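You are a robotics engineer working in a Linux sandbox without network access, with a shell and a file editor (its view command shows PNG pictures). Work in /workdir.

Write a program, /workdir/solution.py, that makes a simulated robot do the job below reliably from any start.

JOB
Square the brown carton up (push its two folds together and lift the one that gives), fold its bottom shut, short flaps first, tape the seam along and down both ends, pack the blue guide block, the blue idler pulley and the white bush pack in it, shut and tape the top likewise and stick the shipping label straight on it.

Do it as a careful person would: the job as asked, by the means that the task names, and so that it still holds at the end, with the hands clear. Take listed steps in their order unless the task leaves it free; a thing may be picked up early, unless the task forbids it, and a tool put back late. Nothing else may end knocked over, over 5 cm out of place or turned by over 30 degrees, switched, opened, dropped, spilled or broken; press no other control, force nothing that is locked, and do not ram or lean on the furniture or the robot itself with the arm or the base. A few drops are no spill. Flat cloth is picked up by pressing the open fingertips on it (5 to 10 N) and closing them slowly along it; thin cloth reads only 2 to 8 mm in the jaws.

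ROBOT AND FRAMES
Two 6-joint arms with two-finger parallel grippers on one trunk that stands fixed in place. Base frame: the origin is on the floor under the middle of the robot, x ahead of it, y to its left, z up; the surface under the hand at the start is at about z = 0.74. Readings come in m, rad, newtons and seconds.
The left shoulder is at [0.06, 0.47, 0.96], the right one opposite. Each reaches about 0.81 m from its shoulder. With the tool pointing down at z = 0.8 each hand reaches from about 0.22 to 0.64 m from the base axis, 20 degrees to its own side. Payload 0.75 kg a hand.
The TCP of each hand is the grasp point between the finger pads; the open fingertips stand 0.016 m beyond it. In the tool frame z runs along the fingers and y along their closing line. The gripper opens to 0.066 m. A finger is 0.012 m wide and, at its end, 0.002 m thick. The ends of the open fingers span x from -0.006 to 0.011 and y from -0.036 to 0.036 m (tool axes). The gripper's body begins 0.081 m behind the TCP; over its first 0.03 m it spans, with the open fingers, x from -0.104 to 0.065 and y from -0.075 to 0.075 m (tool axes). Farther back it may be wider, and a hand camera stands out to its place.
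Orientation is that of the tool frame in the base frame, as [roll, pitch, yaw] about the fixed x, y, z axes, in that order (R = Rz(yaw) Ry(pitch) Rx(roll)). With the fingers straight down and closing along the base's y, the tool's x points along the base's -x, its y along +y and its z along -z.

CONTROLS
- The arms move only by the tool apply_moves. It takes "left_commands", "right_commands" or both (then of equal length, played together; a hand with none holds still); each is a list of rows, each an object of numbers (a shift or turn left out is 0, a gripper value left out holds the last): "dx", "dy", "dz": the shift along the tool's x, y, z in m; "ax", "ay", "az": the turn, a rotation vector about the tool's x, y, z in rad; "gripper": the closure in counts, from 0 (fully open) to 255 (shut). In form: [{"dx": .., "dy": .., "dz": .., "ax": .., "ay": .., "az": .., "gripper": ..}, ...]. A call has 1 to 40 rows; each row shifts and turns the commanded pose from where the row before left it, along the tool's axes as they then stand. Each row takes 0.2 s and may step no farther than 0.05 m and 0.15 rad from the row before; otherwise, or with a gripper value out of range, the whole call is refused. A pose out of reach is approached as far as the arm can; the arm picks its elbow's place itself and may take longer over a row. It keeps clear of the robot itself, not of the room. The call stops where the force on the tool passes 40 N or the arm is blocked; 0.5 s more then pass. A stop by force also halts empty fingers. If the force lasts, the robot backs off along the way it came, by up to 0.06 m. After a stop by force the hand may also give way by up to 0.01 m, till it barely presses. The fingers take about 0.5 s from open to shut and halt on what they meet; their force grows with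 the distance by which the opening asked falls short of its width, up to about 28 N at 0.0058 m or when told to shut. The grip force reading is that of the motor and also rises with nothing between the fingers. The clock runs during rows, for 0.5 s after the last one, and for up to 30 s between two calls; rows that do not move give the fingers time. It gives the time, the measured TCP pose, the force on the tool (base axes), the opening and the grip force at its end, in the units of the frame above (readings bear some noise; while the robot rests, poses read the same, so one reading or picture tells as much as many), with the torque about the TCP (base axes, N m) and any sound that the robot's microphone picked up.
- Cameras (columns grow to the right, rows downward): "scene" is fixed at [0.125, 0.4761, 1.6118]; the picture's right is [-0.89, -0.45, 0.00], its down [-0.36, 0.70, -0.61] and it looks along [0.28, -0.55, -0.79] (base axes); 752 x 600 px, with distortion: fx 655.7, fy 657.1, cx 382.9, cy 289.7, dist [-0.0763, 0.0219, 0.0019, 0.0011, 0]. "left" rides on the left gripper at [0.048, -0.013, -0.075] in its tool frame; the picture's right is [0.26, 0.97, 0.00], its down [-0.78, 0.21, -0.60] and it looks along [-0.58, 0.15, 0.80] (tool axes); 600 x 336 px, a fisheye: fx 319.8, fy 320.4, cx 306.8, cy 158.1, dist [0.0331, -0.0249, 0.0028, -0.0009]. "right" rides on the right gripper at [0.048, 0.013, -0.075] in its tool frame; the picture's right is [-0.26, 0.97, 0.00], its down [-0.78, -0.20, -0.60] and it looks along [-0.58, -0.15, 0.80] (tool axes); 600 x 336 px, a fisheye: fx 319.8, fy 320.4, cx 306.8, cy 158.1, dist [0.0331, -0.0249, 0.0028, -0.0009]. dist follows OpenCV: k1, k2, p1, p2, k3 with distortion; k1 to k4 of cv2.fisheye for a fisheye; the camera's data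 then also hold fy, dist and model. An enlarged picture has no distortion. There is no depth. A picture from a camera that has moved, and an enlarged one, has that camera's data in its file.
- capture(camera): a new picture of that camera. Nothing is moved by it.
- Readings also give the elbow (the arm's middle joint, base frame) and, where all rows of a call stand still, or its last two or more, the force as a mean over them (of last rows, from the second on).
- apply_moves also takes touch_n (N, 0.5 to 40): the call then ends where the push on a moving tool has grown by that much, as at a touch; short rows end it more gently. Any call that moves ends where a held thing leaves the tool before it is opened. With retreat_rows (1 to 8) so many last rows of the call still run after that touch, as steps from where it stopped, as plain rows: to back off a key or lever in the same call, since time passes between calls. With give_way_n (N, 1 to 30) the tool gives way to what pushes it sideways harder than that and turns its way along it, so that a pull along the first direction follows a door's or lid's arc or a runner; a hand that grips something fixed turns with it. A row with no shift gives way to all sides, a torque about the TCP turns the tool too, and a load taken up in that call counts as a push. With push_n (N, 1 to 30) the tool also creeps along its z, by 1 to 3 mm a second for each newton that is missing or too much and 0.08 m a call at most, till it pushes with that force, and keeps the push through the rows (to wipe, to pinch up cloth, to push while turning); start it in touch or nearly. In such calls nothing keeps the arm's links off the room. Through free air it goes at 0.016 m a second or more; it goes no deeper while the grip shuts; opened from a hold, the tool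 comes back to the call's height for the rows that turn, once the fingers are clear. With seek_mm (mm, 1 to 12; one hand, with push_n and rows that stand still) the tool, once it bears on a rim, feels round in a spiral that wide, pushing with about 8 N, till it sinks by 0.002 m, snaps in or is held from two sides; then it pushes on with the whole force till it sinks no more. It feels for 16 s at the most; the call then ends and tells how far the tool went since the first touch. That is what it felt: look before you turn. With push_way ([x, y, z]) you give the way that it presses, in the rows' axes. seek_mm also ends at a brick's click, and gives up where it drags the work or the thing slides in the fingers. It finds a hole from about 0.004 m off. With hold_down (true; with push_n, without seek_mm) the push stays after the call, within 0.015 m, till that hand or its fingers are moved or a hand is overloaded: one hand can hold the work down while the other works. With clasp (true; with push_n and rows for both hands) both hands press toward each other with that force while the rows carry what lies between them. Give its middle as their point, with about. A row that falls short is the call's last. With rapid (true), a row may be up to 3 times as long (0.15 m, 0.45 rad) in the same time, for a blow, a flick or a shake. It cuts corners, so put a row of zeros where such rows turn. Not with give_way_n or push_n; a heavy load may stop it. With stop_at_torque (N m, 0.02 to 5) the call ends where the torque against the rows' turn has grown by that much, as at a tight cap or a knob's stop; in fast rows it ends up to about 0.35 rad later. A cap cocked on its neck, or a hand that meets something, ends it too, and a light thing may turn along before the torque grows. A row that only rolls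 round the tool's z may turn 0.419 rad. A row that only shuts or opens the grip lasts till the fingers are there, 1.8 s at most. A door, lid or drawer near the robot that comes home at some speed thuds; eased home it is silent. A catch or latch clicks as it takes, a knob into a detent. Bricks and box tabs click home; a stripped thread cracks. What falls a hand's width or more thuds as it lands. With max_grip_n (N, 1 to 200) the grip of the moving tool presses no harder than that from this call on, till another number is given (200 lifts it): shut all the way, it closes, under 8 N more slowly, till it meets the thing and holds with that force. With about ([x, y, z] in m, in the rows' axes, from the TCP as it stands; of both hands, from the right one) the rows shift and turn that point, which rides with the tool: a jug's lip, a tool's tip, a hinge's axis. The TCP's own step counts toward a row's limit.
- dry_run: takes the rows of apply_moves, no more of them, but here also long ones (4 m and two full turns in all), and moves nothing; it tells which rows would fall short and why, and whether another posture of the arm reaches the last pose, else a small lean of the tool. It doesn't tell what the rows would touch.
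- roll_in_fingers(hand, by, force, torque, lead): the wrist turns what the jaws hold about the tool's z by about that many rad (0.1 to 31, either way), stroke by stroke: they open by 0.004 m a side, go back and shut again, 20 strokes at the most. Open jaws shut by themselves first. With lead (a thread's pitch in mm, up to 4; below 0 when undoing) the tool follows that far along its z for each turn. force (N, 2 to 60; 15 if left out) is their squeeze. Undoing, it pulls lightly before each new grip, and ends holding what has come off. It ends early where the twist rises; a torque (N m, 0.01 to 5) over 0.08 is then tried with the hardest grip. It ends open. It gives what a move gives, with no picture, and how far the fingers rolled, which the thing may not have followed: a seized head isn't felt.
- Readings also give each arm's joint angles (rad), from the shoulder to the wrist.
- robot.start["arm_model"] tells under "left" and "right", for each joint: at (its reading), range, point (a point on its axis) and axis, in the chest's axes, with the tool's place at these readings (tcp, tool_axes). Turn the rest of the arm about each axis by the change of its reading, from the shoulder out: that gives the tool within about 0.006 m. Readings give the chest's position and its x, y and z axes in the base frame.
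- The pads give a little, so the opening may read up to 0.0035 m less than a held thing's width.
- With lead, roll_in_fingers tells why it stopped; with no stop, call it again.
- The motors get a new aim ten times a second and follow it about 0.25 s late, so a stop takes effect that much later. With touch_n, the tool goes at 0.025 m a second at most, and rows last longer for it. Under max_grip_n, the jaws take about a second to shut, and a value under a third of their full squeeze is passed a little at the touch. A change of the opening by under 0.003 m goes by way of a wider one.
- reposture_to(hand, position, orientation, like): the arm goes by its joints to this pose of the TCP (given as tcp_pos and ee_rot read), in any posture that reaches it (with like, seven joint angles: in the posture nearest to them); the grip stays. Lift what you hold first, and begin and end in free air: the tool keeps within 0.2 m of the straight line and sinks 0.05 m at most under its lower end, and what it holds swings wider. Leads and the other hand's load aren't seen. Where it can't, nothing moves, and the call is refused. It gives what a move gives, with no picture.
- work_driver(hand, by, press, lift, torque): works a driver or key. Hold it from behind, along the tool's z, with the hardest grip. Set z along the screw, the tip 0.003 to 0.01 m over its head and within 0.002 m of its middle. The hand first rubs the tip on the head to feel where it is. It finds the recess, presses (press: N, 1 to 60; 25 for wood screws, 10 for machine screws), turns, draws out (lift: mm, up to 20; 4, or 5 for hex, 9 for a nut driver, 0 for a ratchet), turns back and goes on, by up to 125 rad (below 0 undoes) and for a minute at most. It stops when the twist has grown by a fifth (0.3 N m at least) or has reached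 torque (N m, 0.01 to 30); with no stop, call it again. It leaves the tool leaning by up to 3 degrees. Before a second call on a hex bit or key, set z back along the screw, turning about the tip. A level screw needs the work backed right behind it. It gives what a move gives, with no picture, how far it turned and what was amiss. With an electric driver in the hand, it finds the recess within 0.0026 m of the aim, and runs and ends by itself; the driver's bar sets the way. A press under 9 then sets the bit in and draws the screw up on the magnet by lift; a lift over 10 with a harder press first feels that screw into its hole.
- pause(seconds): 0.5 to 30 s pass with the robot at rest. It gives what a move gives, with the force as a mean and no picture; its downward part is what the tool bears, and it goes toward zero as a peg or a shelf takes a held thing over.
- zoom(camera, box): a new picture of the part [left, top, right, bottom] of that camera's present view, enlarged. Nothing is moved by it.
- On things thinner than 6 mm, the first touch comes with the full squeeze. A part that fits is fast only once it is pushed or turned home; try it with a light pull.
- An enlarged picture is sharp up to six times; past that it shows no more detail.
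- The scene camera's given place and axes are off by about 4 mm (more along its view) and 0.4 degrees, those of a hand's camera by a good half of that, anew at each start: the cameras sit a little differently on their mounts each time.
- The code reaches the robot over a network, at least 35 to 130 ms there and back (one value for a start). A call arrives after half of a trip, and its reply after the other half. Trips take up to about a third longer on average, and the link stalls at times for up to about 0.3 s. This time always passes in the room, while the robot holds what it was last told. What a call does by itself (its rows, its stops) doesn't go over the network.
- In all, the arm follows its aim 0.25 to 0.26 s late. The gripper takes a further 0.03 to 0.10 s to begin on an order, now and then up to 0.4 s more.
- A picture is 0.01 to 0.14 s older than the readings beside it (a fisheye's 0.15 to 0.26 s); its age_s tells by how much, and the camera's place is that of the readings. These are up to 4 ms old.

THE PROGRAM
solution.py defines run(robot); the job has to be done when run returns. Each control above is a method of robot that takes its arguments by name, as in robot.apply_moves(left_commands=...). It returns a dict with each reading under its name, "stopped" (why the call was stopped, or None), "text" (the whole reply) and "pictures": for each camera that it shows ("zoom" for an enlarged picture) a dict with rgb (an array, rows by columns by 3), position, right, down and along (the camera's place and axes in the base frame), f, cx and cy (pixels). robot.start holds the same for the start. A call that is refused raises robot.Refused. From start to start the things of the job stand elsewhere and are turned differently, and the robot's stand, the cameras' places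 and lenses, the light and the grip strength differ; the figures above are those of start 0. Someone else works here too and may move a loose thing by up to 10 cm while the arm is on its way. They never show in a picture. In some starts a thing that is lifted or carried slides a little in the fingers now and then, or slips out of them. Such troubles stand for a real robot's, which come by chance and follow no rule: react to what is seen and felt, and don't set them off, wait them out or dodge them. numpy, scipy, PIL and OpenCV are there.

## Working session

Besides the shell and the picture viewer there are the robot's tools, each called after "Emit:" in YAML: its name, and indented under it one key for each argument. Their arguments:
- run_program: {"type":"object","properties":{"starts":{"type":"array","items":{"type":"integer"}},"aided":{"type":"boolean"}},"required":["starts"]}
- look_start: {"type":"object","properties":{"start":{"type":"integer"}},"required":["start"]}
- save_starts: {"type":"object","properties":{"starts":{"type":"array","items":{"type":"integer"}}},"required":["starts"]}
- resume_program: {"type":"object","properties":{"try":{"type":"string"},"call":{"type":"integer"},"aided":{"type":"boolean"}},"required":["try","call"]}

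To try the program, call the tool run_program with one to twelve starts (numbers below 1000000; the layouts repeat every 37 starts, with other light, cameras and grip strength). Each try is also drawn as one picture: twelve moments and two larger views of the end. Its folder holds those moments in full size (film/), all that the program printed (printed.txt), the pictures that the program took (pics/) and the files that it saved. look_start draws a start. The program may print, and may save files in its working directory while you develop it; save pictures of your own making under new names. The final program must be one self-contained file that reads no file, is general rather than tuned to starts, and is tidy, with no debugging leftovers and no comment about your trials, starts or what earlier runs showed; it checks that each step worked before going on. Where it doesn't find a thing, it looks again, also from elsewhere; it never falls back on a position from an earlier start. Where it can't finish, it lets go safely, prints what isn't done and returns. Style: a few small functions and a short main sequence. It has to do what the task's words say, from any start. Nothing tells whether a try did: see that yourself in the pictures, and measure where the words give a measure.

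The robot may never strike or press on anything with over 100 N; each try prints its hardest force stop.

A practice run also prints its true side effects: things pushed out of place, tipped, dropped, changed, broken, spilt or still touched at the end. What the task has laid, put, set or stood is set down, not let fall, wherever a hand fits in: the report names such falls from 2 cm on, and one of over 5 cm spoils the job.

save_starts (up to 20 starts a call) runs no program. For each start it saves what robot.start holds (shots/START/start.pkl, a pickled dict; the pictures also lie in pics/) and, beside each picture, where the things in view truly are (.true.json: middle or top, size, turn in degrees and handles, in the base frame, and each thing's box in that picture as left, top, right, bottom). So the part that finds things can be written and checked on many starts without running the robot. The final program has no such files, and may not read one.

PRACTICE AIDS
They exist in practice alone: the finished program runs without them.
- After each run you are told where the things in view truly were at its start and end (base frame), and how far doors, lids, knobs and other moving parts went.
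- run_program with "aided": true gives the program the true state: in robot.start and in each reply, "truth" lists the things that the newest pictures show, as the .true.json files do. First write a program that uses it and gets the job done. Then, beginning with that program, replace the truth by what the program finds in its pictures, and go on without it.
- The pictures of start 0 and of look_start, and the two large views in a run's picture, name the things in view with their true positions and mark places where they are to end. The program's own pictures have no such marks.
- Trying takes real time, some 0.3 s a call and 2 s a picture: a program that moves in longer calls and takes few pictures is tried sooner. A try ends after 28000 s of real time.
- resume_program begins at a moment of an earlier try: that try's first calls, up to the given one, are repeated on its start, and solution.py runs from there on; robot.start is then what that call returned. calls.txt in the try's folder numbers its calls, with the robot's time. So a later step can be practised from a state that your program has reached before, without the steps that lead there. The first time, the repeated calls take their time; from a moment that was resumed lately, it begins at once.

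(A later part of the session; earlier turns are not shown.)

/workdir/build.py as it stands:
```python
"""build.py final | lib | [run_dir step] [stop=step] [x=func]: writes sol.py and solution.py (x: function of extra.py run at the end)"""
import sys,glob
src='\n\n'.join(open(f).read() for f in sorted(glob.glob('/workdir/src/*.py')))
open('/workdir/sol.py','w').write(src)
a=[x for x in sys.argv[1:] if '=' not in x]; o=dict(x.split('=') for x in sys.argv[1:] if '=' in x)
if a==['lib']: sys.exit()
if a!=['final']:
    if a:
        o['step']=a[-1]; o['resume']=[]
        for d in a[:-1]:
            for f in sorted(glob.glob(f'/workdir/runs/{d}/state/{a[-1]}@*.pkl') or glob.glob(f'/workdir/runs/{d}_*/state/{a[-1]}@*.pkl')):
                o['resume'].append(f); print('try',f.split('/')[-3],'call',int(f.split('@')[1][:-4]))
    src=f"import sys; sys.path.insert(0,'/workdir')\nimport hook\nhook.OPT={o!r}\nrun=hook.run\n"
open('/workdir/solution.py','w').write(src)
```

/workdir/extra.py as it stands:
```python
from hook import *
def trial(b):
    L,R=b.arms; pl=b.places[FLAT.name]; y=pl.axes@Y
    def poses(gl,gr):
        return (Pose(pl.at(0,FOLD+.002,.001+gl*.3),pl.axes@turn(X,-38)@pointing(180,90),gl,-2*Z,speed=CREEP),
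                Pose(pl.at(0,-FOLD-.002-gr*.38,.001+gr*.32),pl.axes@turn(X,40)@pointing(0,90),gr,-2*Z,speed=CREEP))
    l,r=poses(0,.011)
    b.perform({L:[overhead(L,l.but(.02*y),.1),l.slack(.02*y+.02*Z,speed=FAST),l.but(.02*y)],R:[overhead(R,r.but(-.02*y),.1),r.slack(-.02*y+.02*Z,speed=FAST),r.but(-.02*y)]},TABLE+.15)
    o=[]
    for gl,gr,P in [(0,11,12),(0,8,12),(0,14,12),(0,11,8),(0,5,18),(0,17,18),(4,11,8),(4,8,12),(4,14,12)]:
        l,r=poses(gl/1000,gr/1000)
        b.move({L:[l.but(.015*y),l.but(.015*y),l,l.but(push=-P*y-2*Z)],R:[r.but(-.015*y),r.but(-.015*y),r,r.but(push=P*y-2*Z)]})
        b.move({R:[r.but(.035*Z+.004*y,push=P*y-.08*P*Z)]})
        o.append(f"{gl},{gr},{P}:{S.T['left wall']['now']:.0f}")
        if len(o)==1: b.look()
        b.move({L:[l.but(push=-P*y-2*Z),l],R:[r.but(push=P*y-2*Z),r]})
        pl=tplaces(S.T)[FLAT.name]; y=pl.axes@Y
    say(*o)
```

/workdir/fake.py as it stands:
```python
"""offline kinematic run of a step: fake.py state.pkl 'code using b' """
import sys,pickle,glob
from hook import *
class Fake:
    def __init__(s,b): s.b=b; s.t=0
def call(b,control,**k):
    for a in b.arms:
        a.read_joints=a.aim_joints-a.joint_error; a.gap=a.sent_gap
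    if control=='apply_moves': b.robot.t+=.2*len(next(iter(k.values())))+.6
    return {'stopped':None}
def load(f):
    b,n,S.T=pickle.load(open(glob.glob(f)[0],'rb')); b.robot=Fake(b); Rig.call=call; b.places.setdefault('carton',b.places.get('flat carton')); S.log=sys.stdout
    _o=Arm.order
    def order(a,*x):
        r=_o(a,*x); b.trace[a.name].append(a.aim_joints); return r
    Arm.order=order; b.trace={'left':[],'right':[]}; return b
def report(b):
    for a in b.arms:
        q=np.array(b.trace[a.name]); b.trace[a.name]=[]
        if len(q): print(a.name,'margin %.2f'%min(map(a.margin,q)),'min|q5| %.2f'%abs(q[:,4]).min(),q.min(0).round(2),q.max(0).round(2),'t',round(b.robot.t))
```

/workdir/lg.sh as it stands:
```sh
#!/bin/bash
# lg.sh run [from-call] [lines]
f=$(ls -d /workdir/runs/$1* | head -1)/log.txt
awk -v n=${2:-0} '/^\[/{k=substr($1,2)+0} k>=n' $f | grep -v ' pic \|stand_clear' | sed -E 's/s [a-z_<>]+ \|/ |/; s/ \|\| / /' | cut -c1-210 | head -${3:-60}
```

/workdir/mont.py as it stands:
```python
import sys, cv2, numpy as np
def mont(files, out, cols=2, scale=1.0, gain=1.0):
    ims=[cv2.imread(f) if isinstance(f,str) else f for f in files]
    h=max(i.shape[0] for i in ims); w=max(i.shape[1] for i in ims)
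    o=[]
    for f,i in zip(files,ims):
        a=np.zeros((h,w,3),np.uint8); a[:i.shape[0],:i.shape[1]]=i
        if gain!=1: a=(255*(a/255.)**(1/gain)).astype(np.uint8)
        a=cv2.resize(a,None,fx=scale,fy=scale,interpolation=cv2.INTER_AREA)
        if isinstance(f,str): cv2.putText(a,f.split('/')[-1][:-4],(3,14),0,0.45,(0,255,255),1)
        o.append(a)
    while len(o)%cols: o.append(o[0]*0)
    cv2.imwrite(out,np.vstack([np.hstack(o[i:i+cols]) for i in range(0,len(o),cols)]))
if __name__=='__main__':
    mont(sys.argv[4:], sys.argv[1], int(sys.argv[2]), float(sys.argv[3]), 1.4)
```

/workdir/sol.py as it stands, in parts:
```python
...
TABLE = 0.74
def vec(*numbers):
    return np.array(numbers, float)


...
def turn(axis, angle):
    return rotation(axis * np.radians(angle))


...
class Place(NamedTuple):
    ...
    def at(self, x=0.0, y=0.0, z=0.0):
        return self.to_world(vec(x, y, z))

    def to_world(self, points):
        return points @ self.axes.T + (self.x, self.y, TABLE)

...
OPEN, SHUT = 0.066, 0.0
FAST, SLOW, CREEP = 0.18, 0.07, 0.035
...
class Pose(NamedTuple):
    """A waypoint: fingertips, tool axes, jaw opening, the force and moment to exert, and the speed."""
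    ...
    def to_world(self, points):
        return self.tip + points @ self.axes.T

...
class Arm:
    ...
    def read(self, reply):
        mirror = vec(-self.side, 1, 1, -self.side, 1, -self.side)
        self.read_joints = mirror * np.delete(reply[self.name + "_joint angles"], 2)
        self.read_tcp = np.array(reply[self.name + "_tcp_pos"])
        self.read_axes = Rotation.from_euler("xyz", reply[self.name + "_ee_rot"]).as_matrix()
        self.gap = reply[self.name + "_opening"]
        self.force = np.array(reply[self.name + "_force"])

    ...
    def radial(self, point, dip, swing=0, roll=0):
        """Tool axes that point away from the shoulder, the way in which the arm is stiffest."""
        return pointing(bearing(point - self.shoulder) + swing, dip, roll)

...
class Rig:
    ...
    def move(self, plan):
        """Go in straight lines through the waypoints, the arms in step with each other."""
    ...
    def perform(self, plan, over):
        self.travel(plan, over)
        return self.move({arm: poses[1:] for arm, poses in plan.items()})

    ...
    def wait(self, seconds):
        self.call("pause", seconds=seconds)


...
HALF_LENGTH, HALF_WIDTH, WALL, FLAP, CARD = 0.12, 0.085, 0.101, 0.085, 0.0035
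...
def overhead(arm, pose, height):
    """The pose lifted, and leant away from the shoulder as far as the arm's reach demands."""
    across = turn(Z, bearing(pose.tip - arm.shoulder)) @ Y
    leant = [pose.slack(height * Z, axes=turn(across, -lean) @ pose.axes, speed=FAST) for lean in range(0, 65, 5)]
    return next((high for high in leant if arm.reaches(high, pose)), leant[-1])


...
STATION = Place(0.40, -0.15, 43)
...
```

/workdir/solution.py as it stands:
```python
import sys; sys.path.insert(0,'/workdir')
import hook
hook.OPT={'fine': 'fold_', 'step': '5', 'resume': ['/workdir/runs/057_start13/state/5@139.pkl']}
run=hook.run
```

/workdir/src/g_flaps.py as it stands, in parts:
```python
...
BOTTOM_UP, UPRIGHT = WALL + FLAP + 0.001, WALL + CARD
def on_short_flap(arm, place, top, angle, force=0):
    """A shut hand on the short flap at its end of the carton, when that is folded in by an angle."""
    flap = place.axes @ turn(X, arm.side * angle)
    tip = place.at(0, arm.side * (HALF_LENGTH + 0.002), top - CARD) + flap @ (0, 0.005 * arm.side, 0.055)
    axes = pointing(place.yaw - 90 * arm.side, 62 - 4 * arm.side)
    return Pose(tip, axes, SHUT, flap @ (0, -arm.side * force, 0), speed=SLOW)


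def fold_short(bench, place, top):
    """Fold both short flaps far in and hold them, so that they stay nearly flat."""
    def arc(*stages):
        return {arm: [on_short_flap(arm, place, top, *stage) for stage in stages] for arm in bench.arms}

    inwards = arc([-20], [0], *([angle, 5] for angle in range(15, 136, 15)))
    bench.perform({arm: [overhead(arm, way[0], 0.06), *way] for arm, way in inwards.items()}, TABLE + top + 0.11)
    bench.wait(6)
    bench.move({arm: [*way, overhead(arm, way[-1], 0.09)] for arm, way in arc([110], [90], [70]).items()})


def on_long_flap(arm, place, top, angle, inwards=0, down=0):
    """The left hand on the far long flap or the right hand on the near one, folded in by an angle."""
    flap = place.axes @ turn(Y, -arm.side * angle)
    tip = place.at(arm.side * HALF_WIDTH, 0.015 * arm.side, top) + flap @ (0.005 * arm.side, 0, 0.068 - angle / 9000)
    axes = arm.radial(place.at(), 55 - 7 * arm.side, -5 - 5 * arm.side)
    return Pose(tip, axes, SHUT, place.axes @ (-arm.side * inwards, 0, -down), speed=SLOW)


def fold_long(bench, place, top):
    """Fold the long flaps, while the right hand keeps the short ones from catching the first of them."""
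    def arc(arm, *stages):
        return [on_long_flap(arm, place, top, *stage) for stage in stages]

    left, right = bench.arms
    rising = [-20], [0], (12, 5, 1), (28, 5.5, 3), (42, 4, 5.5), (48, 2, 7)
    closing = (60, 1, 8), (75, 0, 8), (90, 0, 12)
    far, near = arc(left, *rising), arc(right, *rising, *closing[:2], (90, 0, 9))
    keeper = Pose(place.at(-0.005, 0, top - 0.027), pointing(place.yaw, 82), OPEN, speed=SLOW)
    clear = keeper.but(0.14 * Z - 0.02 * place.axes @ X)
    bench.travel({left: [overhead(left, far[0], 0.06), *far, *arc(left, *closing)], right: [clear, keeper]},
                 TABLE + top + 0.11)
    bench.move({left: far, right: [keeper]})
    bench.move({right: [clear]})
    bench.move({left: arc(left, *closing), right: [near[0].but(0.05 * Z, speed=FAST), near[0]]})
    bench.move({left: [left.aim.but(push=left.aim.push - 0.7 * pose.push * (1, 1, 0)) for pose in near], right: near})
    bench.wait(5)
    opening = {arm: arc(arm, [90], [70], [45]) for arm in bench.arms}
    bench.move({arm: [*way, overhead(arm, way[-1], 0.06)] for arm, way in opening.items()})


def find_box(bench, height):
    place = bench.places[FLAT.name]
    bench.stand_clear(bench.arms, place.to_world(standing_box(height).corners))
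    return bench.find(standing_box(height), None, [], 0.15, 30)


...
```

```bash
cd /workdir && ./lg.sh 060
```

```text
===== 5 stand it on end
[140] 290 | l 384,20,956 e -0,-0,1 f 1,-1,0 o60 | r 408,-325,959 e 2,2,4 f -0,0,1 o0 C 396,-153,828 y3 up-0 p0 w86 bt-1 lt1
[142] 303 | l 281,-22,1028 e 0,0,2 f 0,0,-3 o60 | r 523,-279,1026 e 4,-2,0 f 0,0,-2 o0 C 401,-153,876 y40 up-90 p0 w92 lt1
===== 6 fold the bottom
    see carton272 400,-153 y42.0 m0.76 ERR -1,0 y1.7
[148] 324 | l 305,-43,1035 e 3,1,2 f -2,4,-2 o0 | r 500,-262,1037 e 3,-1,4 f -6,-2,-3 o0 C 401,-153,876 y40 up-90 p0 w92 bt-1 lt1
[149] 326 | l 305,-43,977 e 2,1,3 f 0,0,2 o0 | r 501,-261,974 e 3,-0,0 f 7,2,1 o0 C 401,-153,876 y40 up-90 p0 w92 bt-1 lt1
[150] 327 | l 315,-57,981 e -0,1,3 f -2,5,-0 o0 | r 489,-249,978 e 4,-1,-0 f 6,2,0 o0 C 401,-153,876 y40 up-90 p0 w92 bt-1 lt1
[151] 328 | l 324,-67,978 e -1,2,-0 f -4,9,-1 o0 | r 479,-239,977 e 4,-3,-1 f 9,-2,2 o0 C 401,-153,876 y40 up-90 p0 w92 bt-1 lb11 lt1 rb11
[152] 329 | l 333,-79,975 e -1,1,1 f -5,8,1 o0 | r 473,-234,973 e 6,-8,-1 f 10,-3,2 o0 C 401,-153,876 y40 up-90 p0 w92 bt-1 lb26 lt1 rb21
[153] 330 | l 341,-88,966 e -1,1,1 f -4,7,2 o0 | r 463,-225,966 e 5,-8,-0 f 10,-2,3 o0 C 401,-153,876 y40 up-90 p-0 w92 bt-1 lb40 lt1 rb38
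[154] 331 | l 349,-95,956 e -0,1,1 f -3,6,4 o0 | r 456,-217,956 e 5,-7,1 f 7,-2,4 o0 C 401,-152,876 y40 up-90 p-0 w92 lb55 lt1 rb54
[155] 332 | l 354,-100,942 e 1,1,-0 f -2,6,4 o0 | r 453,-212,945 e 6,-7,2 f 5,-1,5 o0 C 402,-152,876 y40 up-90 p0 w92 lb73 lt1 rb68
[156] 333 | l 356,-102,926 e 1,1,-3 f -0,-0,6 o0 | r 450,-209,931 e 6,-6,2 f 3,-1,7 o0 C 402,-152,876 y40 up-90 p0 w92 lb93 lt1 rb89
[157] 334 | l 356,-101,910 e 1,1,-4 f 0,-2,5 o0 | r 451,-209,917 e 6,-6,3 f 2,-0,7 o0 C 402,-152,876 y40 up-90 p0 w92 lb111 lt1 rb109
[158] 335 | l 353,-98,895 e 1,1,-5 f 3,-7,3 o0 | r 450,-206,902 e 2,0,2 f -0,2,5 o0 C 402,-152,876 y40 up-90 p0 w92 lb129 lt1 rb125
[159] 336 | l 351,-93,889 e 4,1,1 f 6,-9,3 o0 | r 456,-212,891 e 3,0,2 f -1,2,4 o0 C 401,-151,876 y40 up-90 p0 w92 lb137 lt1 rb142
[161] 344 | l 354,-101,914 e 0,1,5 f -2,5,1 o0 | r 448,-202,911 e 2,2,1 f 0,0,-2 o0 C 401,-150,876 y41 up-90 p-0 w92 lb107 lt1 rb114
[162] 345 | l 355,-102,926 e 0,2,-2 f -1,1,-2 o0 | r 447,-202,929 e 2,1,1 f -0,0,-2 o0 C 401,-150,876 y41 up-90 p-0 w92 lb92 lt1 rb91
[163] 346 | l 354,-98,943 e 2,2,-4 f -0,-1,-2 o0 | r 452,-207,948 e 4,-1,1 f 1,0,-3 o0 C 401,-150,876 y41 up-90 p0 w92 lb82 lt1 rb86
[164] 347 | l 353,-96,1039 e 1,3,2 f -4,7,-2 o0 | r 451,-208,1037 e 3,-1,0 f -4,-2,-2 o0 C 401,-150,876 y41 up-90 p0 w92 lb82 lt1 rb86
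    see carton272 400,-153 y40.5 m0.53 ERR -0,-3 y-0.2
[168] 362 | l 481,-66,1055 e 4,2,4 f -5,5,-2 o0 | r 382,-168,1042 e 1,1,2 f -3,-2,-2 o66 C 400,-150,876 y41 up-90 p0 w92 lb82 lt1 rb86
[169] 365 | l 480,-66,992 e 3,1,1 f -1,2,0 o0 | r 397,-156,905 e 1,0,5 f 0,-0,3 o65 C 403,-148,876 y40 up-90 p-0 w91 bt1 lb100 rb102
[170] 366 | l 461,-83,998 e 2,-0,3 f -2,2,0 o0 | r 398,-157,904 e 1,-1,4 f -0,0,3 o65 C 403,-148,876 y40 up-90 p-0 w91 bb1 bt1 lb100 rb102
[171] 367 | l 451,-94,994 e 2,-2,1 f 7,-0,4 o0 | r 398,-157,904 e 1,-1,4 f -2,-1,3 o65 C 402,-149,876 y41 up-90 p-0 w91 bb11 lb100 rb102
[172] 368 | l 443,-99,987 e 8,4,1 f 5,2,5 o0 | r 397,-158,903 e 1,-1,3 f -2,-2,2 o64 C 396,-154,876 y43 up-90 p-0 w89 bb13 ft1 lb100 rb103
[173] 369 | l 443,-101,976 e 18,11,-2 f 6,3,7 o0 | r 398,-159,903 e 2,-2,3 f -4,-4,2 o64 C 395,-155,876 y43 up-90 p-0 w89 bb13 ft2 lb100 rb103
[174] 370 | l 445,-99,962 e 23,16,-10 f 2,6,4 o0 | r 397,-159,902 e 1,-3,2 f -3,-2,2 o64 C 394,-156,876 y43 up-90 p-0 w89 bb13 ft2 lb100 rb103
[175] 373 | l 415,-125,999 e -7,-10,27 f -0,1,24 o0 | r 377,-173,998 e -5,-4,-42 f 2,4,-29 o66 C 358,-193,876 y51 up-90 p0 w88 bb1 ft2 lb79 lt1 rb83
  ! call 176 fold_long<close_flaps stopped in row 3 (right hand): the arm was blocked; the commanded pose is now the measured one {}
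[176] 374 | l 412,-121,955 e 0,0,0 f -0,2,-3 o0 | r 372,-183,953 e 0,0,0 f 0,1,-1 o0 C 358,-194,876 y51 up-90 p0 w88 bb1 ft2 lb79 lt1 rb83
[177] 376 | l 413,-124,969 e 1,-3,14 f 2,-2,-0 o0 | r 326,-235,1000 e 3,3,9 f 2,2,1 o0 C 357,-194,876 y51 up-90 p0 w88 bb1 ft2 lb79 lt1 rb83
[178] 377 | l 413,-124,970 e 1,-3,14 f 1,-3,1 o0 | r 343,-220,1001 e 2,3,6 f -2,-1,-1 o0 C 357,-194,876 y51 up-90 p0 w88 bb1 ft2 lb79 lt1 rb83
[179] 378 | l 398,-133,967 e -14,-12,12 f 4,-6,1 o0 | r 356,-210,1000 e 4,4,7 f -2,-2,-1 o0 C 347,-204,876 y54 up-90 p0 w88 bb1 ft2 lb79 lt1 rb83
[180] 379 | l 397,-133,967 e -15,-12,12 f -0,-1,-2 o0 | r 368,-199,991 e 3,4,4 f -3,-2,-0 o0 C 347,-204,877 y54 up-90 p0 w88 bb1 ft2 lb79 lt1 rb83
[181] 380 | l 397,-132,967 e -15,-11,12 f -2,2,-2 o0 | r 375,-191,977 e 1,3,-0 f -2,-1,-1 o0 C 347,-205,876 y54 up-90 p-0 w88 bb1 ft2 lb79 rb83
[182] 381 | l 405,-127,967 e -7,-6,12 f 1,-1,-0 o0 | r 378,-190,970 e -0,1,-2 f -2,-2,-0 o0 C 347,-205,876 y54 up-90 p-0 w88 bb1 ft2 lb79 rb83
[183] 382 | l 408,-125,968 e -4,-4,12 f -2,4,-3 o0 | r 384,-185,958 e 0,1,-4 f -3,-2,-1 o0 C 347,-205,876 y54 up-90 p-0 w88 bb1 ft2 lb79 rb83
[184] 383 | l 413,-122,969 e 1,-1,13 f 1,0,-0 o0 | r 387,-185,942 e -1,-2,-6 f 1,0,1 o0 C 347,-205,876 y54 up-90 p-0 w88 bb1 ft2 lb79 rb83
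[185] 384 | l 413,-122,970 e 1,-1,15 f 0,-0,-0 o0 | r 388,-183,926 e -2,-1,-6 f -0,-0,1 o0 C 347,-205,876 y54 up-90 p-0 w88 bb1 ft2 lb79 rb83
[187] 391 | l 415,-126,951 e 4,-2,19 f 2,-2,0 o0 | r 389,-182,927 e -1,-0,-5 f -0,0,-2 o0 C 347,-205,876 y54 up-90 p-0 w88 bb1 ft2 lb79 rb83
[188] 392 | l 414,-124,963 e 1,-2,11 f 0,-1,-2 o0 | r 391,-182,960 e 5,2,7 f 0,0,-2 o0 C 347,-205,876 y54 up-90 p-0 w88 bb1 ft2 lb79 rb83
[189] 393 | l 428,-113,987 e 4,-0,12 f 0,-1,-2 o0 | r 381,-190,984 e 5,3,9 f 2,1,-1 o0 C 347,-205,876 y54 up-90 p-0 w88 bb1 ft2 lb79 rb83
[190] 394 | l 426,-111,1055 e 2,2,20 f -4,6,-2 o0 | r 382,-190,1042 e 5,3,7 f 1,0,-1 o0 C 347,-205,876 y54 up-90 p-0 w88 bb1 ft2 lb79 rb83
    see carton187 345,-208 y54.0 m0.42 ERR -1,-3 y0.0
DONE 400s call 194 C 346,-205,876 y54 up-90 p0 w88 bb1 ft2 lb79 lt1 rb83
```

```bash
cd /workdir && ls runs/060_start13/my runs/060_start13/film | tr '\n' ' '; cut -c1-250 runs/033_start14/printed.txt | head -5; cut -c1-250 runs/034_start14/printed.txt | head -5; python3 mont.py tmp/a.png 2 1.2 runs/060_start13/film/0[78]*
```

```text
runs/060_start13/film: 00_281s.png 01_299s.png 02_315s.png 03_315s.png 04_332s.png 05_355s.png 06_355s.png 07_357s.png 08_376s.png 09_398s.png 10_399s.png 11_400s.png  runs/060_start13/my: 147_scene.pkl 147_scene.png 167_scene.pkl 167_scene.png 193_scene.pkl 193_scene.png carton [ 0.384 -0.134  0.876] [-0.707  0.707  0.   ]
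[105]  t=197.7 | l [ 0.426 -0.008  1.005] e[1 1 4] f[0 1 1] o0.0 | r [ 0.381 -0.136  0.924] e[ 2  3 10] f[0 0 2] o64.7 || C[0.324, -0.194, 0.876] y-45 t90 bb=-1 bt=1 fb=0 ft=0 lb=97 lw=87 rb=99 rw=87
[107] 15 t=200.0 | l [ 0.403 -0.034  1.003] e[18 12  1] f[1 4 1] o0.0 || C[0.324, -0.194, 0.876] y-45 t90 bb=9 bt=1 fb=0 lb=98 lw=87 rb=100 rw=87
[108] 30 t=201.4 | l [ 0.401 -0.04   0.999] e[27 16  5] f[4 5 3] o0.0 || C[0.323, -0.195, 0.876] y-45 t90 bb=13 bt=1 fb=0 ft=0 lb=98 lw=87 rb=100 rw=87
[109] 45 t=202.7 | l [ 0.4   -0.045  0.989] e[34 19  7] f[4 3 4] o0.0 || C[0.323, -0.197, 0.876] y-44 t90 bb=16 bt=0 fb=0 ft=0 lb=99 lw=87 rb=101 rw=87
carton [ 0.384 -0.134  0.876] [-0.707  0.707  0.   ]
[ 1.136  0.047  0.     2.126  1.201 -0.344 -1.04 ]
[106]  t=200.7 | l [0.367 0.001 0.972] e[-4  0 -1] f[-3  3  0] o2.9 | r [ 0.381 -0.136  0.923] e[2 3 9] f[0 0 2] o65.0 || C[0.325, -0.191, 0.876] y-46 t90 bb=-1 bt=1 fb=0 ft=0 lb=97 lw=88 rb=100 rw=88
[107]  t=203.7 | l [ 0.348 -0.023  0.965] e[-1 -4 10] f[-2  2  8] o3.2 | r [ 0.381 -0.136  0.923] e[2 3 8] f[1 1 1] o65.3 || C[0.325, -0.192, 0.876] y-46 t90 bb=34 bt=1 fb=0 ft=0 lb=98 lw=88 rb=100 rw=88
[110]  t=208.3 | l [ 0.338 -0.031  0.935] e[ 0 -4 20] f[-2  3 14] o2.6 | r [ 0.301 -0.217  1.009] e[1 1 5] f[0 0 2] o0.0 || C[0.337, -0.187, 0.879] y-43 t90 bb=78 bt=5 fb=0 ft=0 lb=88 lw=88 rb=89 rw=88
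```

View /workdir/tmp/a.png

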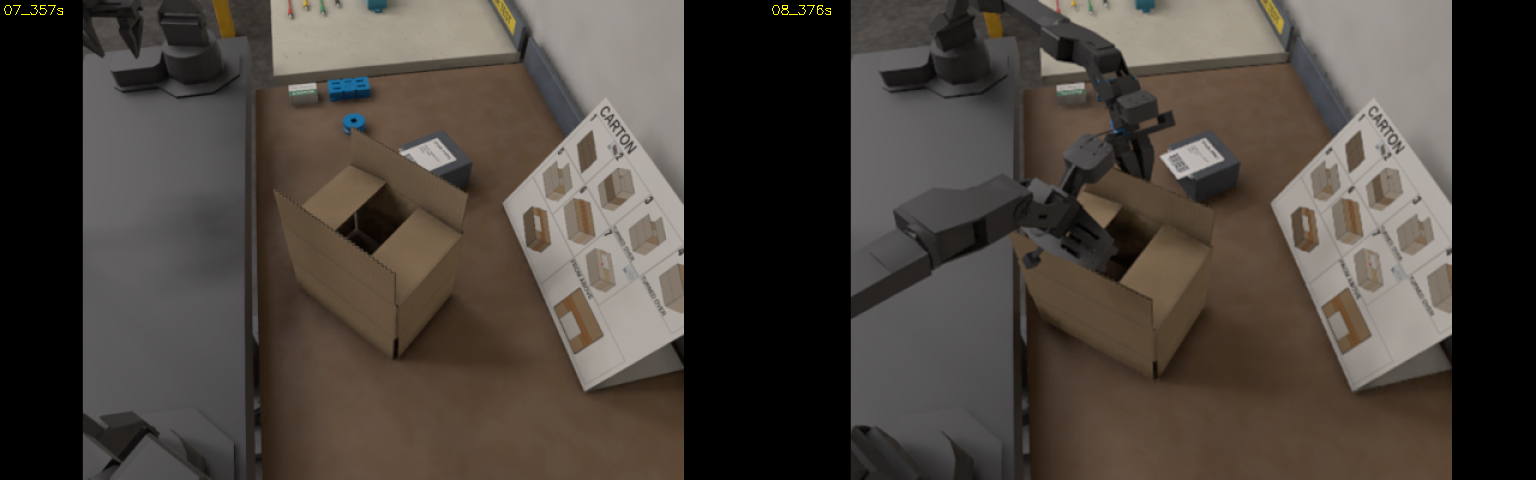

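```bash
cd /workdir && python3 - <<'E'
p='src/g_flaps.py'; s=open(p).read()
a=s.index('def on_long_flap'); e=s.index('def fold_long')
s=s[:a]+'''def on_long_flap(arm, place, top, angle, inwards=0, down=0):
    """The left hand on the far long flap or the right hand on the near one, folded in by an angle."""
    crease = vec(arm.side * HALF_WIDTH, 0.022 + 0.033 * arm.side, 0)
    tip = place.to_world(crease + top * Z + turn(Y, -arm.side * angle) @ (0.005 * arm.side, 0, 0.068 - angle / 9000))
    push = place.axes @ (-inwards * crease / HALF_WIDTH - down * Z)
    return Pose(tip, arm.radial(place.at(), 55 - 7 * arm.side), SHUT, push, speed=SLOW)


'''+s[e:]
s=s.replace("*([angle, 5] for angle in range(15, 136, 15)))","*([angle, 5] for angle in range(16, 129, 16)))")
open(p,'w').write(s)
E
python3 build.py 060 6 fine=fold_long
```

```text
try 060_start13 call 143
```

Emit:
resume_program:
  try: "060_start13"
  call: 143
  aided: true

```text
start 13: the program ran to its end; ended at 393 s after 40 calls; force stops 0; side effects: none; picture: runs/061_start13/film.png
truly, at the start (base frame, m): brown carton middle [0.354, -0.172, 0.742], turned 7.0 degrees; blue guide block middle [0.335, 0.077, 0.754], turned 50.0 degrees; brown carton inside top [0.359, -0.217, 0.828], turned 7.0 degrees; blue idler pulley middle [0.42, 0.301, 0.753], turned 165.0 degrees; white bush pack middle [0.368, 0.185, 0.755], turned 169.0 degrees; shipping label middle [0.546, 0.1, 0.815], turned -70.0 degrees; brown carton left wall middle [0.319, -0.176, 0.749], turned to 2.0 degrees (shut 90.0, open 0.0); brown carton left bottom flap middle [0.33, -0.266, 0.749], turned to 0.0 degrees (shut 90.0, open 0.0); brown carton front bottom flap middle [0.365, -0.265, 0.742],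 turned to 0.0 degrees (shut 90.0, open 0.0); brown carton left top flap middle [0.309, -0.087, 0.749], turned to 0.0 degrees (shut 90.0, open 0.0); brown carton front top flap middle [0.343, -0.079, 0.742], turned to 0.0 degrees (shut 90.0, open 0.0); brown carton back wall middle [0.523, -0.152, 0.752], turned to 178.0 degrees (shut 90.0, open 0.0); brown carton back bottom flap middle [0.534, -0.245, 0.752], turned to 0.0 degrees (shut 90.0, open 0.0); brown carton back top flap middle [0.512, -0.059, 0.752], turned to 0.0 degrees (shut 90.0, open 0.0); red tape gun middle [0.413, -0.453, 0.769], turned 17.0 degrees; label feeder middle [0.571, 0.109, 0.777], turned -70.0 degrees
truly, at the end (base frame, m): brown carton middle [0.317, -0.267, 0.876], turned -36.0 degrees; blue guide block middle [0.424, 0.439, 0.754], turned 90.0 degrees; brown carton inside top [0.368, -0.197, 0.921], turned -36.0 degrees; blue idler pulley middle [0.42, 0.301, 0.753], turned 165.0 degrees; white bush pack middle [0.306, 0.437, 0.755], turned 180.0 degrees; shipping label middle [0.546, 0.1, 0.815], turned -70.0 degrees; brown carton left wall middle [0.269, -0.125, 0.876], turned to 90.7 degrees (shut 90.0, open 0.0); brown carton left bottom flap middle [0.304, -0.149, 0.929], turned to 82.2 degrees (shut 90.0, open 0.0); brown carton front bottom flap middle [0.317, -0.268, 0.97], turned to -1.3 degrees (shut 90.0, open 0.0); brown carton left top flap middle [0.269, -0.125, 0.787], turned to 1.2 degrees (shut 90.0, open 0.0); brown carton front top flap middle [0.317, -0.267, 0.783], turned to 0.3 degrees (shut 90.0, open 0.0); brown carton back bottom flap middle [0.416, -0.127, 0.97], turned to 3.4 degrees (shut 90.0, open 0.0)
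truly, parts that move: brown carton left wall turns from 90 (shut) to 0 (open) degrees: 2 at the start, 2 to 92.4 on the way, 90.7 at the end; brown carton left bottom flap turns from 90 (shut) to 0 (open) degrees: 0 at the start, 0 to 137.7 on the way, 82.2 at the end; brown carton front bottom flap turns from 90 (shut) to 0 (open) degrees: 0 at the start, -1.3 to 0.2 on the way, -1.3 at the end; brown carton left top flap turns from 90 (shut) to 0 (open) degrees: 0 at the start, 0 to 1.2 on the way, 1.2 at the end; brown carton front top flap turns from 90 (shut) to 0 (open) degrees: 0 at the start, 0 to 3.8 on the way, 0.3 at the end; brown carton back wall turns from 90 (shut) to 0 (open) degrees: 178 at the start, 87.6 to 178 on the way, 89.3 at the end; brown carton back bottom flap turns from 90 (shut) to 0 (open) degrees: 0 at the start, -0.6 to 16.1 on the way, 3.4 at the end; brown carton back top flap turns from 90 (shut) to 0 (open) degrees: 0 at the start, -4.1 to 1.3 on the way, -0.3 at the end
DONE 393s call 183 C 367,-196,876 y54 up-90 p-0 w91 bb3 fb-1 lb82 lt1
```

```bash
cd /workdir && ./lg.sh 061 149; for r in 043 044 047; do echo "== $r"; cat runs/${r}_*/solution.py | grep -v '^import\|^from\|^sys'; done; cat tmp/sw.py
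```

```text
[149] 330 | l 351,-94,888 e 2,3,-5 f 4,-8,2 o0 | r 451,-210,895 e 1,-1,2 f 0,2,4 o0 C 401,-153,876 y40 up-90 p-0 w92 bt-1 lb137 lt1 rb133
[151] 339 | l 352,-98,1038 e -0,1,1 f -2,7,-3 o0 | r 450,-210,1039 e 2,-3,2 f -4,-2,-2 o0 C 401,-153,876 y40 up-90 p-0 w92 bt-1 lb82 lt1 rb80
    see carton272 400,-156 y40.5 m0.53 ERR -1,-3 y0.1
[155] 354 | l 453,-39,1053 e 2,1,1 f -4,5,-1 o0 | r 383,-174,1042 e 2,-2,2 f -3,-3,-2 o66 C 401,-153,876 y40 up-90 p-0 w92 bt-1 lb82 rb80
[156] 356 | l 453,-39,994 e 2,1,3 f 1,0,1 o0 | r 397,-159,906 e 1,-0,6 f -1,-1,3 o65 C 404,-151,876 y41 up-90 p-0 w92 bt1 lb100 rb100
[157] 357 | l 437,-53,996 e 4,3,1 f -3,5,-1 o0 | r 398,-160,905 e 2,-1,5 f -0,-0,3 o65 C 404,-151,876 y41 up-90 p-0 w92 bb2 bt1 lb100 rb101
[158] 358 | l 417,-70,995 e -5,-6,2 f -0,7,0 o0 | r 399,-162,904 e 2,-3,4 f -2,-2,2 o64 C 399,-156,877 y45 up-90 p-0 w89 bb10 bt1 lb100 rb101
[159] 360 | l 414,-77,992 e 4,-2,5 f 4,3,5 o0 | r 399,-162,904 e 3,-3,4 f -2,-3,2 o64 C 398,-159,876 y46 up-90 p-0 w88 bb14 bt1 ft1 lb100 rb102
[160] 360 | l 413,-77,977 e 13,7,-1 f 5,3,5 o0 | r 399,-162,904 e 3,-3,4 f -4,-3,3 o64 C 397,-160,876 y46 up-90 p-0 w88 bb15 ft1 lb100 rb102
[161] 361 | l 413,-76,967 e 17,10,-6 f 4,4,5 o0 | r 399,-163,903 e 2,-4,3 f -2,-2,2 o64 C 396,-161,876 y47 up-90 p-0 w88 bb16 ft2 lb101 rb102
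[162] 364 | l 386,-91,958 e -10,-4,-15 f 0,0,1 o0 | r 383,-174,1041 e 1,-2,1 f 0,1,-2 o66 C 371,-190,876 y57 up-90 p-0 w88 bb3 ft2 lb82 lt1 rb83
[163] 366 | l 386,-91,945 e -5,1,-17 f 1,-0,2 o0 | r 321,-240,1047 e 1,-2,6 f 1,2,2 o0 C 371,-190,876 y57 up-90 p-0 w88 bb3 ft2 lb82 lt1 rb83
[164] 367 | l 386,-93,937 e 0,2,-10 f 0,2,8 o0 | r 323,-239,997 e 2,-1,5 f 1,0,4 o0 C 371,-192,876 y57 up-90 p0 w88 bb3 fb-1 ft2 lb82 lt1 rb83
[165] 368 | l 384,-99,937 e -1,-3,5 f -1,4,23 o0 | r 322,-239,994 e 2,-1,3 f -0,-1,2 o0 C 368,-196,876 y57 up-90 p-0 w88 bb4 bt-4 fb-1 ft3 lb82 lt1 rb83
[166] 369 | l 384,-99,937 e -1,-2,5 f -0,1,22 o0 | r 322,-239,994 e 2,-1,3 f 0,0,2 o0 C 368,-196,876 y57 up-90 p-0 w88 bb4 bt-4 fb-1 ft3 lb82 lt1 rb83
[167] 370 | l 384,-99,937 e -1,-2,5 f -1,2,22 o0 | r 339,-223,999 e 0,-1,4 f -2,-1,-1 o0 C 368,-196,876 y57 up-90 p-0 w88 bb4 bt-4 fb-1 ft3 lb82 lt1 rb83
[168] 371 | l 379,-102,938 e -6,-5,6 f 2,-0,18 o0 | r 351,-213,998 e 2,0,5 f -1,-3,-1 o0 C 365,-199,877 y55 up-90 p-1 w90 bb7 bt-4 fb-1 ft3 lb82 lt1 rb80
[169] 372 | l 376,-104,936 e -9,-8,4 f 2,-2,19 o0 | r 364,-201,989 e 1,1,2 f -2,-1,-1 o0 C 363,-200,878 y54 up-90 p-1 w91 bb9 bt-4 fb-1 ft3 lb82 lt1 rb80
[170] 373 | l 375,-103,936 e -9,-7,4 f 0,1,22 o0 | r 371,-195,977 e -1,-1,0 f -2,-2,0 o0 C 363,-200,878 y54 up-90 p-1 w91 bb9 bt-3 fb-1 ft3 lb82 lt1 rb80
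[171] 374 | l 378,-102,937 e -7,-5,5 f -0,2,20 o0 | r 374,-194,969 e -1,-3,-3 f -1,-1,1 o0 C 365,-198,877 y54 up-90 p-0 w91 bb9 bt-2 fb-1 ft1 lb82 lt1 rb80
[172] 375 | l 379,-102,937 e -6,-5,5 f 1,-1,18 o0 | r 378,-190,957 e -3,-4,-5 f -2,-1,0 o0 C 366,-197,877 y54 up-90 p-0 w91 bb9 bt-1 fb-1 lb82 lt1 rb80
[173] 376 | l 381,-101,937 e -4,-4,5 f 0,-1,20 o0 | r 382,-187,941 e -3,-4,-6 f 0,-1,2 o0 C 367,-196,877 y54 up-90 p-0 w91 bb9 fb-1 lb82 lt1 rb80
[174] 377 | l 381,-101,937 e -4,-4,5 f 0,-1,20 o0 | r 385,-188,924 e -2,-6,-8 f 1,1,1 o0 C 367,-196,876 y54 up-90 p-0 w91 bb9 fb-1 lb82 lt1 rb80
[176] 383 | l 383,-100,938 e -2,-4,6 f -1,-0,9 o0 | r 385,-187,924 e -2,-5,-8 f -0,0,-2 o0 C 368,-196,876 y54 up-90 p0 w91 bb8 fb-1 lb82 lt1 rb80
[177] 384 | l 386,-94,949 e -1,0,-3 f 0,-0,-2 o0 | r 387,-186,957 e 2,-2,5 f 0,1,-2 o0 C 367,-196,876 y54 up-90 p0 w91 bb3 fb-1 lb82 lt1 rb80
[178] 385 | l 398,-85,970 e 0,1,-5 f 1,1,-3 o0 | r 377,-194,981 e 3,-2,6 f 1,2,-2 o0 C 367,-196,876 y54 up-90 p0 w91 bb3 fb-1 lb82 lt1 rb80
[179] 386 | l 398,-84,1032 e -0,1,-3 f 0,-0,-2 o0 | r 375,-196,1039 e 1,-3,4 f 1,1,-2 o0 C 367,-196,876 y54 up-90 p0 w91 bb3 fb-1 lb82 lt1 rb80
    see carton187 366,-199 y54.0 m0.49 ERR -2,-3 y-0.0
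DONE 393s call 183 C 367,-196,876 y54 up-90 p-0 w91 bb3 fb-1 lb82 lt1
== 043
def run(robot):
    b=Bot(robot,('041_start14',139))
    top=V(.394,-.132,.9285); d=V(-.722,.692,0); S=Seam(b,top,d)
    def look(): b.zoom(top-d*.14,.25); hz(b,'right',(220,170,420,336))
    for a in (125,140,155,170):
        S.go((-.15,-.025,a)); S.go((-.136,-.025,a,(8,0)))
        if b.last.get('heard'): break
        S.go((-.136,-.012,a,(8,0)))
        if b.last.get('heard'): break
    look()
    S.go((-.136,0,a,(7,0)))
    S.go((-.136,.02,a,(5,0)))
    S.go((-.15,.04,a)); look(); b.pic()
== 044
def run(robot):
    b=Bot(robot,('042_start14',164))
    top=V(.394,-.132,.9285); d=V(-.722,.692,0); S=Seam(b,top,d); e=S.e
    def look(x=0): b.zoom(top+d*x,.35)
    RL=radial('left',top,40,-25); p=top-e*.06-d*.0-RL@TIP
    b.go(left=[(b.L.p+Z*.05,),((.5,.25,1.05),RL,0)],right=[S.G(-.12,.1,105)])
    b.go(right=jpath(b,'right',*S.G(-.0,.08,70),step=.1)); print(b.Rr.q); b.pic(); regrip(b)
    S.go((-.0,.05,70)); regrip(b)
    S.go((-.01,.02,70,(0,-3)))
    S.go((.04,.02,70,(3,-3)))
    S.go((.11,.02,70,(3,-3))); look(); print(b.Rr.q)
    b.go(left=[(p+V(.03,.05,.06),),(p+Z*.02,),(p+give('left',p,RL,-10*Z),None,None,.05)]); b.pic()
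    S.go((.15,.02,60,(3,0))); look(.1)
    S.go((.15,-.04,45)); look(.1)
== 047
def run(robot):
    b=Bot(robot,('046_start14',181))
    top=V(.386,-.137,.9285); d=V(-.722,.692,0); S=Seam(b,top,d); e=S.e; S.lat=.006
    def look(x=0): b.zoom(top+d*x,.22)
    for z,a,F in ((-.045,35,12),(-.045,35,17),(-.01,35,10),(-.01,35,17),(-.01,20,17),(-.01,10,17)):
        S.go((.143,z,a,(-F,0))); h=b.last.get('heard')
        if h or b.call('pause',seconds=.5).get('heard'): break
    S.go((.143,-.05,a,(-F,0)))
    look(.13)
    for a in range(a+10,70,10):
        S.go((.143,-.05,a,(-8,0)))
        if 'snap' in b.last.get('heard',''): break
    S.go((.17,-.045,a))
    S.lat=.07; S.go((.18,-.045,a)); look(.13)
import sys; sys.path.insert(0,'/workdir')
from dev import *
class B: mem={'grip':(V(-.079,-.027,-.006),Ry(-40*D)@DOWN)}
for top,psi in ((V(.394,-.132,.9285),44),(V(.38,-.13,.9285),60),(V(.38,-.13,.845),60)):
  d=Rz(-psi*D)@-X; print(top,psi); q=None
  for s,z,a in ((-.17,-.05,150),(-.143,.02,150),(-.12,.03,120),(-.1,.02,100),(0,.02,85),(.1,.02,70),(.14,.02,40),(.14,-.05,15),(.14,-.05,60)):
    p,R=gunpose(B,top+d*s+Z*z,d,a); q,r=ik('right',p,R,q); print(s,a,p.round(2),q[ACT].round(1),round(r,3),(p-R[:,2]*.2).round(2))
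```

```bash
cd /workdir && python3 - <<'E'
p='src/g_flaps.py'; s=open(p).read()
a=s.index('def on_long_flap'); e=s.index('def find_box')
s=s[:a]+'''def on_long_flap(arm, place, top, angle, inwards=0, down=0):
    """The left hand on the far long flap or the right hand on the near one, folded in by an angle."""
    flap = place.axes @ turn(Y, -arm.side * angle)
    tip = place.at(arm.side * HALF_WIDTH, 0, top) + flap @ (0.005 * arm.side, 0, np.interp(angle, (30, 90), (0.07, 0.05)))
    axes = arm.radial(place.at(), 51 - 3 * arm.side, -8 - 8 * arm.side)
    return Pose(tip, axes, SHUT, place.axes @ (-arm.side * inwards, 0, -down), speed=SLOW)


def fold_long(bench, place, top):
    def arc(*stages):
        return {arm: [on_long_flap(arm, place, top, *stage) for stage in stages] for arm in bench.arms}

    inwards = arc([-20], [0], (12, 6.5), (25, 7, 2), (38, 6.5, 4), (51, 5, 6), (64, 3, 8), (77, 1, 9), (90, 0, 11))
    bench.perform({arm: [overhead(arm, way[0], 0.06), *way] for arm, way in inwards.items()}, TABLE + top + 0.11)
    bench.wait(25)
    bench.move({arm: [*way, overhead(arm, way[-1], 0.06)] for arm, way in arc([90], [70], [50]).items()})


'''+s[e:]
s=s.replace("bench.wait(6)","bench.wait(25)")
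open(p,'w').write(s)
E
cat > extra.py <<'E'
from hook import *
def creep(b):
    p=find_box(b,BOTTOM_UP+FLAP)
    for i in range(3): fold_short(b,p,BOTTOM_UP) if i==0 else again(b,p)
    fold_long(b,p,BOTTOM_UP)
def again(b,p):
    arc=lambda *st:{a:[on_short_flap(a,p,BOTTOM_UP,*s) for s in st] for a in b.arms}
    b.move(arc([70],[96,5],[112,5],[128,5])); b.wait(30); b.move(arc([110],[90],[70]))
    b.move({a:[overhead(a,a.aim,.09)] for a in b.arms})
E
python3 build.py 060 6 stop=6 x=creep fine=fold_long; python3 - <<'E' 2>&1 | grep -v '^  File\|\^\^'
from fake import *
b=load('runs/060_start13/state/6@*')
fold_long(b,STATION,BOTTOM_UP); report(b)
E
```

```text
try 060_start13 call 143
left margin 0.07 min|q5| 0.07 [-1.27  0.13  0.53 -2.62 -0.67  0.51] [-0.8   0.85  1.64 -0.34  1.11  2.39] t 14
right margin 0.64 min|q5| 0.40 [ 0.01 -0.43  1.34 -0.    0.4  -1.82] [0.76 0.43 2.28 1.04 1.54 0.  ] t 14
```

Emit:
resume_program:
  try: "060_start13"
  call: 143
  aided: true

```text
start 13: the program ran to its end; ended at 476 s after 31 calls; force stops 0; side effects: none; picture: runs/062_start13/film.png
truly, at the start (base frame, m): brown carton middle [0.354, -0.172, 0.742], turned 7.0 degrees; blue guide block middle [0.335, 0.077, 0.754], turned 50.0 degrees; brown carton inside top [0.359, -0.217, 0.828], turned 7.0 degrees; blue idler pulley middle [0.42, 0.301, 0.753], turned 165.0 degrees; white bush pack middle [0.368, 0.185, 0.755], turned 169.0 degrees; shipping label middle [0.546, 0.1, 0.815], turned -70.0 degrees; brown carton left wall middle [0.319, -0.176, 0.749], turned to 2.0 degrees (shut 90.0, open 0.0); brown carton left bottom flap middle [0.33, -0.266, 0.749], turned to 0.0 degrees (shut 90.0, open 0.0); brown carton front bottom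 flap middle [0.365, -0.265, 0.742], turned to 0.0 degrees (shut 90.0, open 0.0); brown carton left top flap middle [0.309, -0.087, 0.749], turned to 0.0 degrees (shut 90.0, open 0.0); brown carton front top flap middle [0.343, -0.079, 0.742], turned to 0.0 degrees (shut 90.0, open 0.0); brown carton back wall middle [0.523, -0.152, 0.752], turned to 178.0 degrees (shut 90.0, open 0.0); brown carton back bottom flap middle [0.534, -0.245, 0.752], turned to 0.0 degrees (shut 90.0, open 0.0); brown carton back top flap middle [0.512, -0.059, 0.752], turned to 0.0 degrees (shut 90.0, open 0.0); red tape gun middle [0.413, -0.453, 0.769], turned 17.0 degrees; label feeder middle [0.571, 0.109, 0.777], turned -70.0 degrees
truly, at the end (base frame, m): brown carton middle [0.334, -0.207, 0.876], turned -50.0 degrees; blue guide block middle [0.424, 0.439, 0.754], turned 90.0 degrees; blue idler pulley middle [0.42, 0.301, 0.753], turned 165.0 degrees; white bush pack middle [0.306, 0.437, 0.755], turned 180.0 degrees; shipping label middle [0.546, 0.1, 0.815], turned -70.0 degrees; brown carton back bottom flap middle [0.441, -0.117, 0.953], turned to 53.3 degrees (shut 90.0, open 0.0); brown carton front bottom flap middle [0.361, -0.184, 0.953], turned to 53.3 degrees (shut 90.0, open 0.0); brown carton left bottom flap middle [0.35, -0.091, 0.925], turned to 87.7 degrees (shut 90.0, open 0.0); brown carton right bottom flap middle [0.452, -0.21, 0.925], turned to 87.7 degrees (shut 90.0, open 0.0); brown carton back wall middle [0.467, -0.094, 0.876], turned to 90.3 degrees (shut 90.0, open 0.0); brown carton left wall middle [0.322, -0.058, 0.876], turned to 89.7 degrees (shut 90.0, open 0.0); brown carton right wall middle [0.48, -0.243, 0.876], turned to 89.7 degrees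 (shut 90.0, open 0.0); brown carton back top flap middle [0.467, -0.095, 0.783], turned to 0.2 degrees (shut 90.0, open 0.0); brown carton front top flap middle [0.336, -0.206, 0.783], turned to 1.9 degrees (shut 90.0, open 0.0); brown carton left top flap middle [0.322, -0.058, 0.787], turned to 1.0 degrees (shut 90.0, open 0.0); brown carton right top flap middle [0.48, -0.243, 0.787], turned to -0.0 degrees (shut 90.0, open 0.0)
truly, parts that move: brown carton left wall turns from 90 (shut) to 0 (open) degrees: 2 at the start, 2 to 92.4 on the way, 89.7 at the end; brown carton left bottom flap turns from 90 (shut) to 0 (open) degrees: 0 at the start, 0 to 137.6 on the way, 87.7 at the end; brown carton front bottom flap turns from 90 (shut) to 0 (open) degrees: 0 at the start, -0.6 to 90.3 on the way, 53.3 at the end; brown carton left top flap turns from 90 (shut) to 0 (open) degrees: 0 at the start, 0 to 1.2 on the way, 1 at the end; brown carton front top flap turns from 90 (shut) to 0 (open) degrees: 0 at the start, 0 to 9.1 on the way, 1.9 at the end; brown carton back wall turns from 90 (shut) to 0 (open) degrees: 178 at the start, 87.6 to 178 on the way, 90.3 at the end; brown carton back bottom flap turns from 90 (shut) to 0 (open) degrees: 0 at the start, -0.6 to 90.3 on the way, 53.3 at the end; brown carton back top flap turns from 90 (shut) to 0 (open) degrees: 0 at the start, -6 to 0.2 on the way, 0.2 at the end
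DONE 476s call 174 C 401,-150,876 y41 up-90 p0 w90 bb53 fb53 ft1 lb87 lt1 rb87
```

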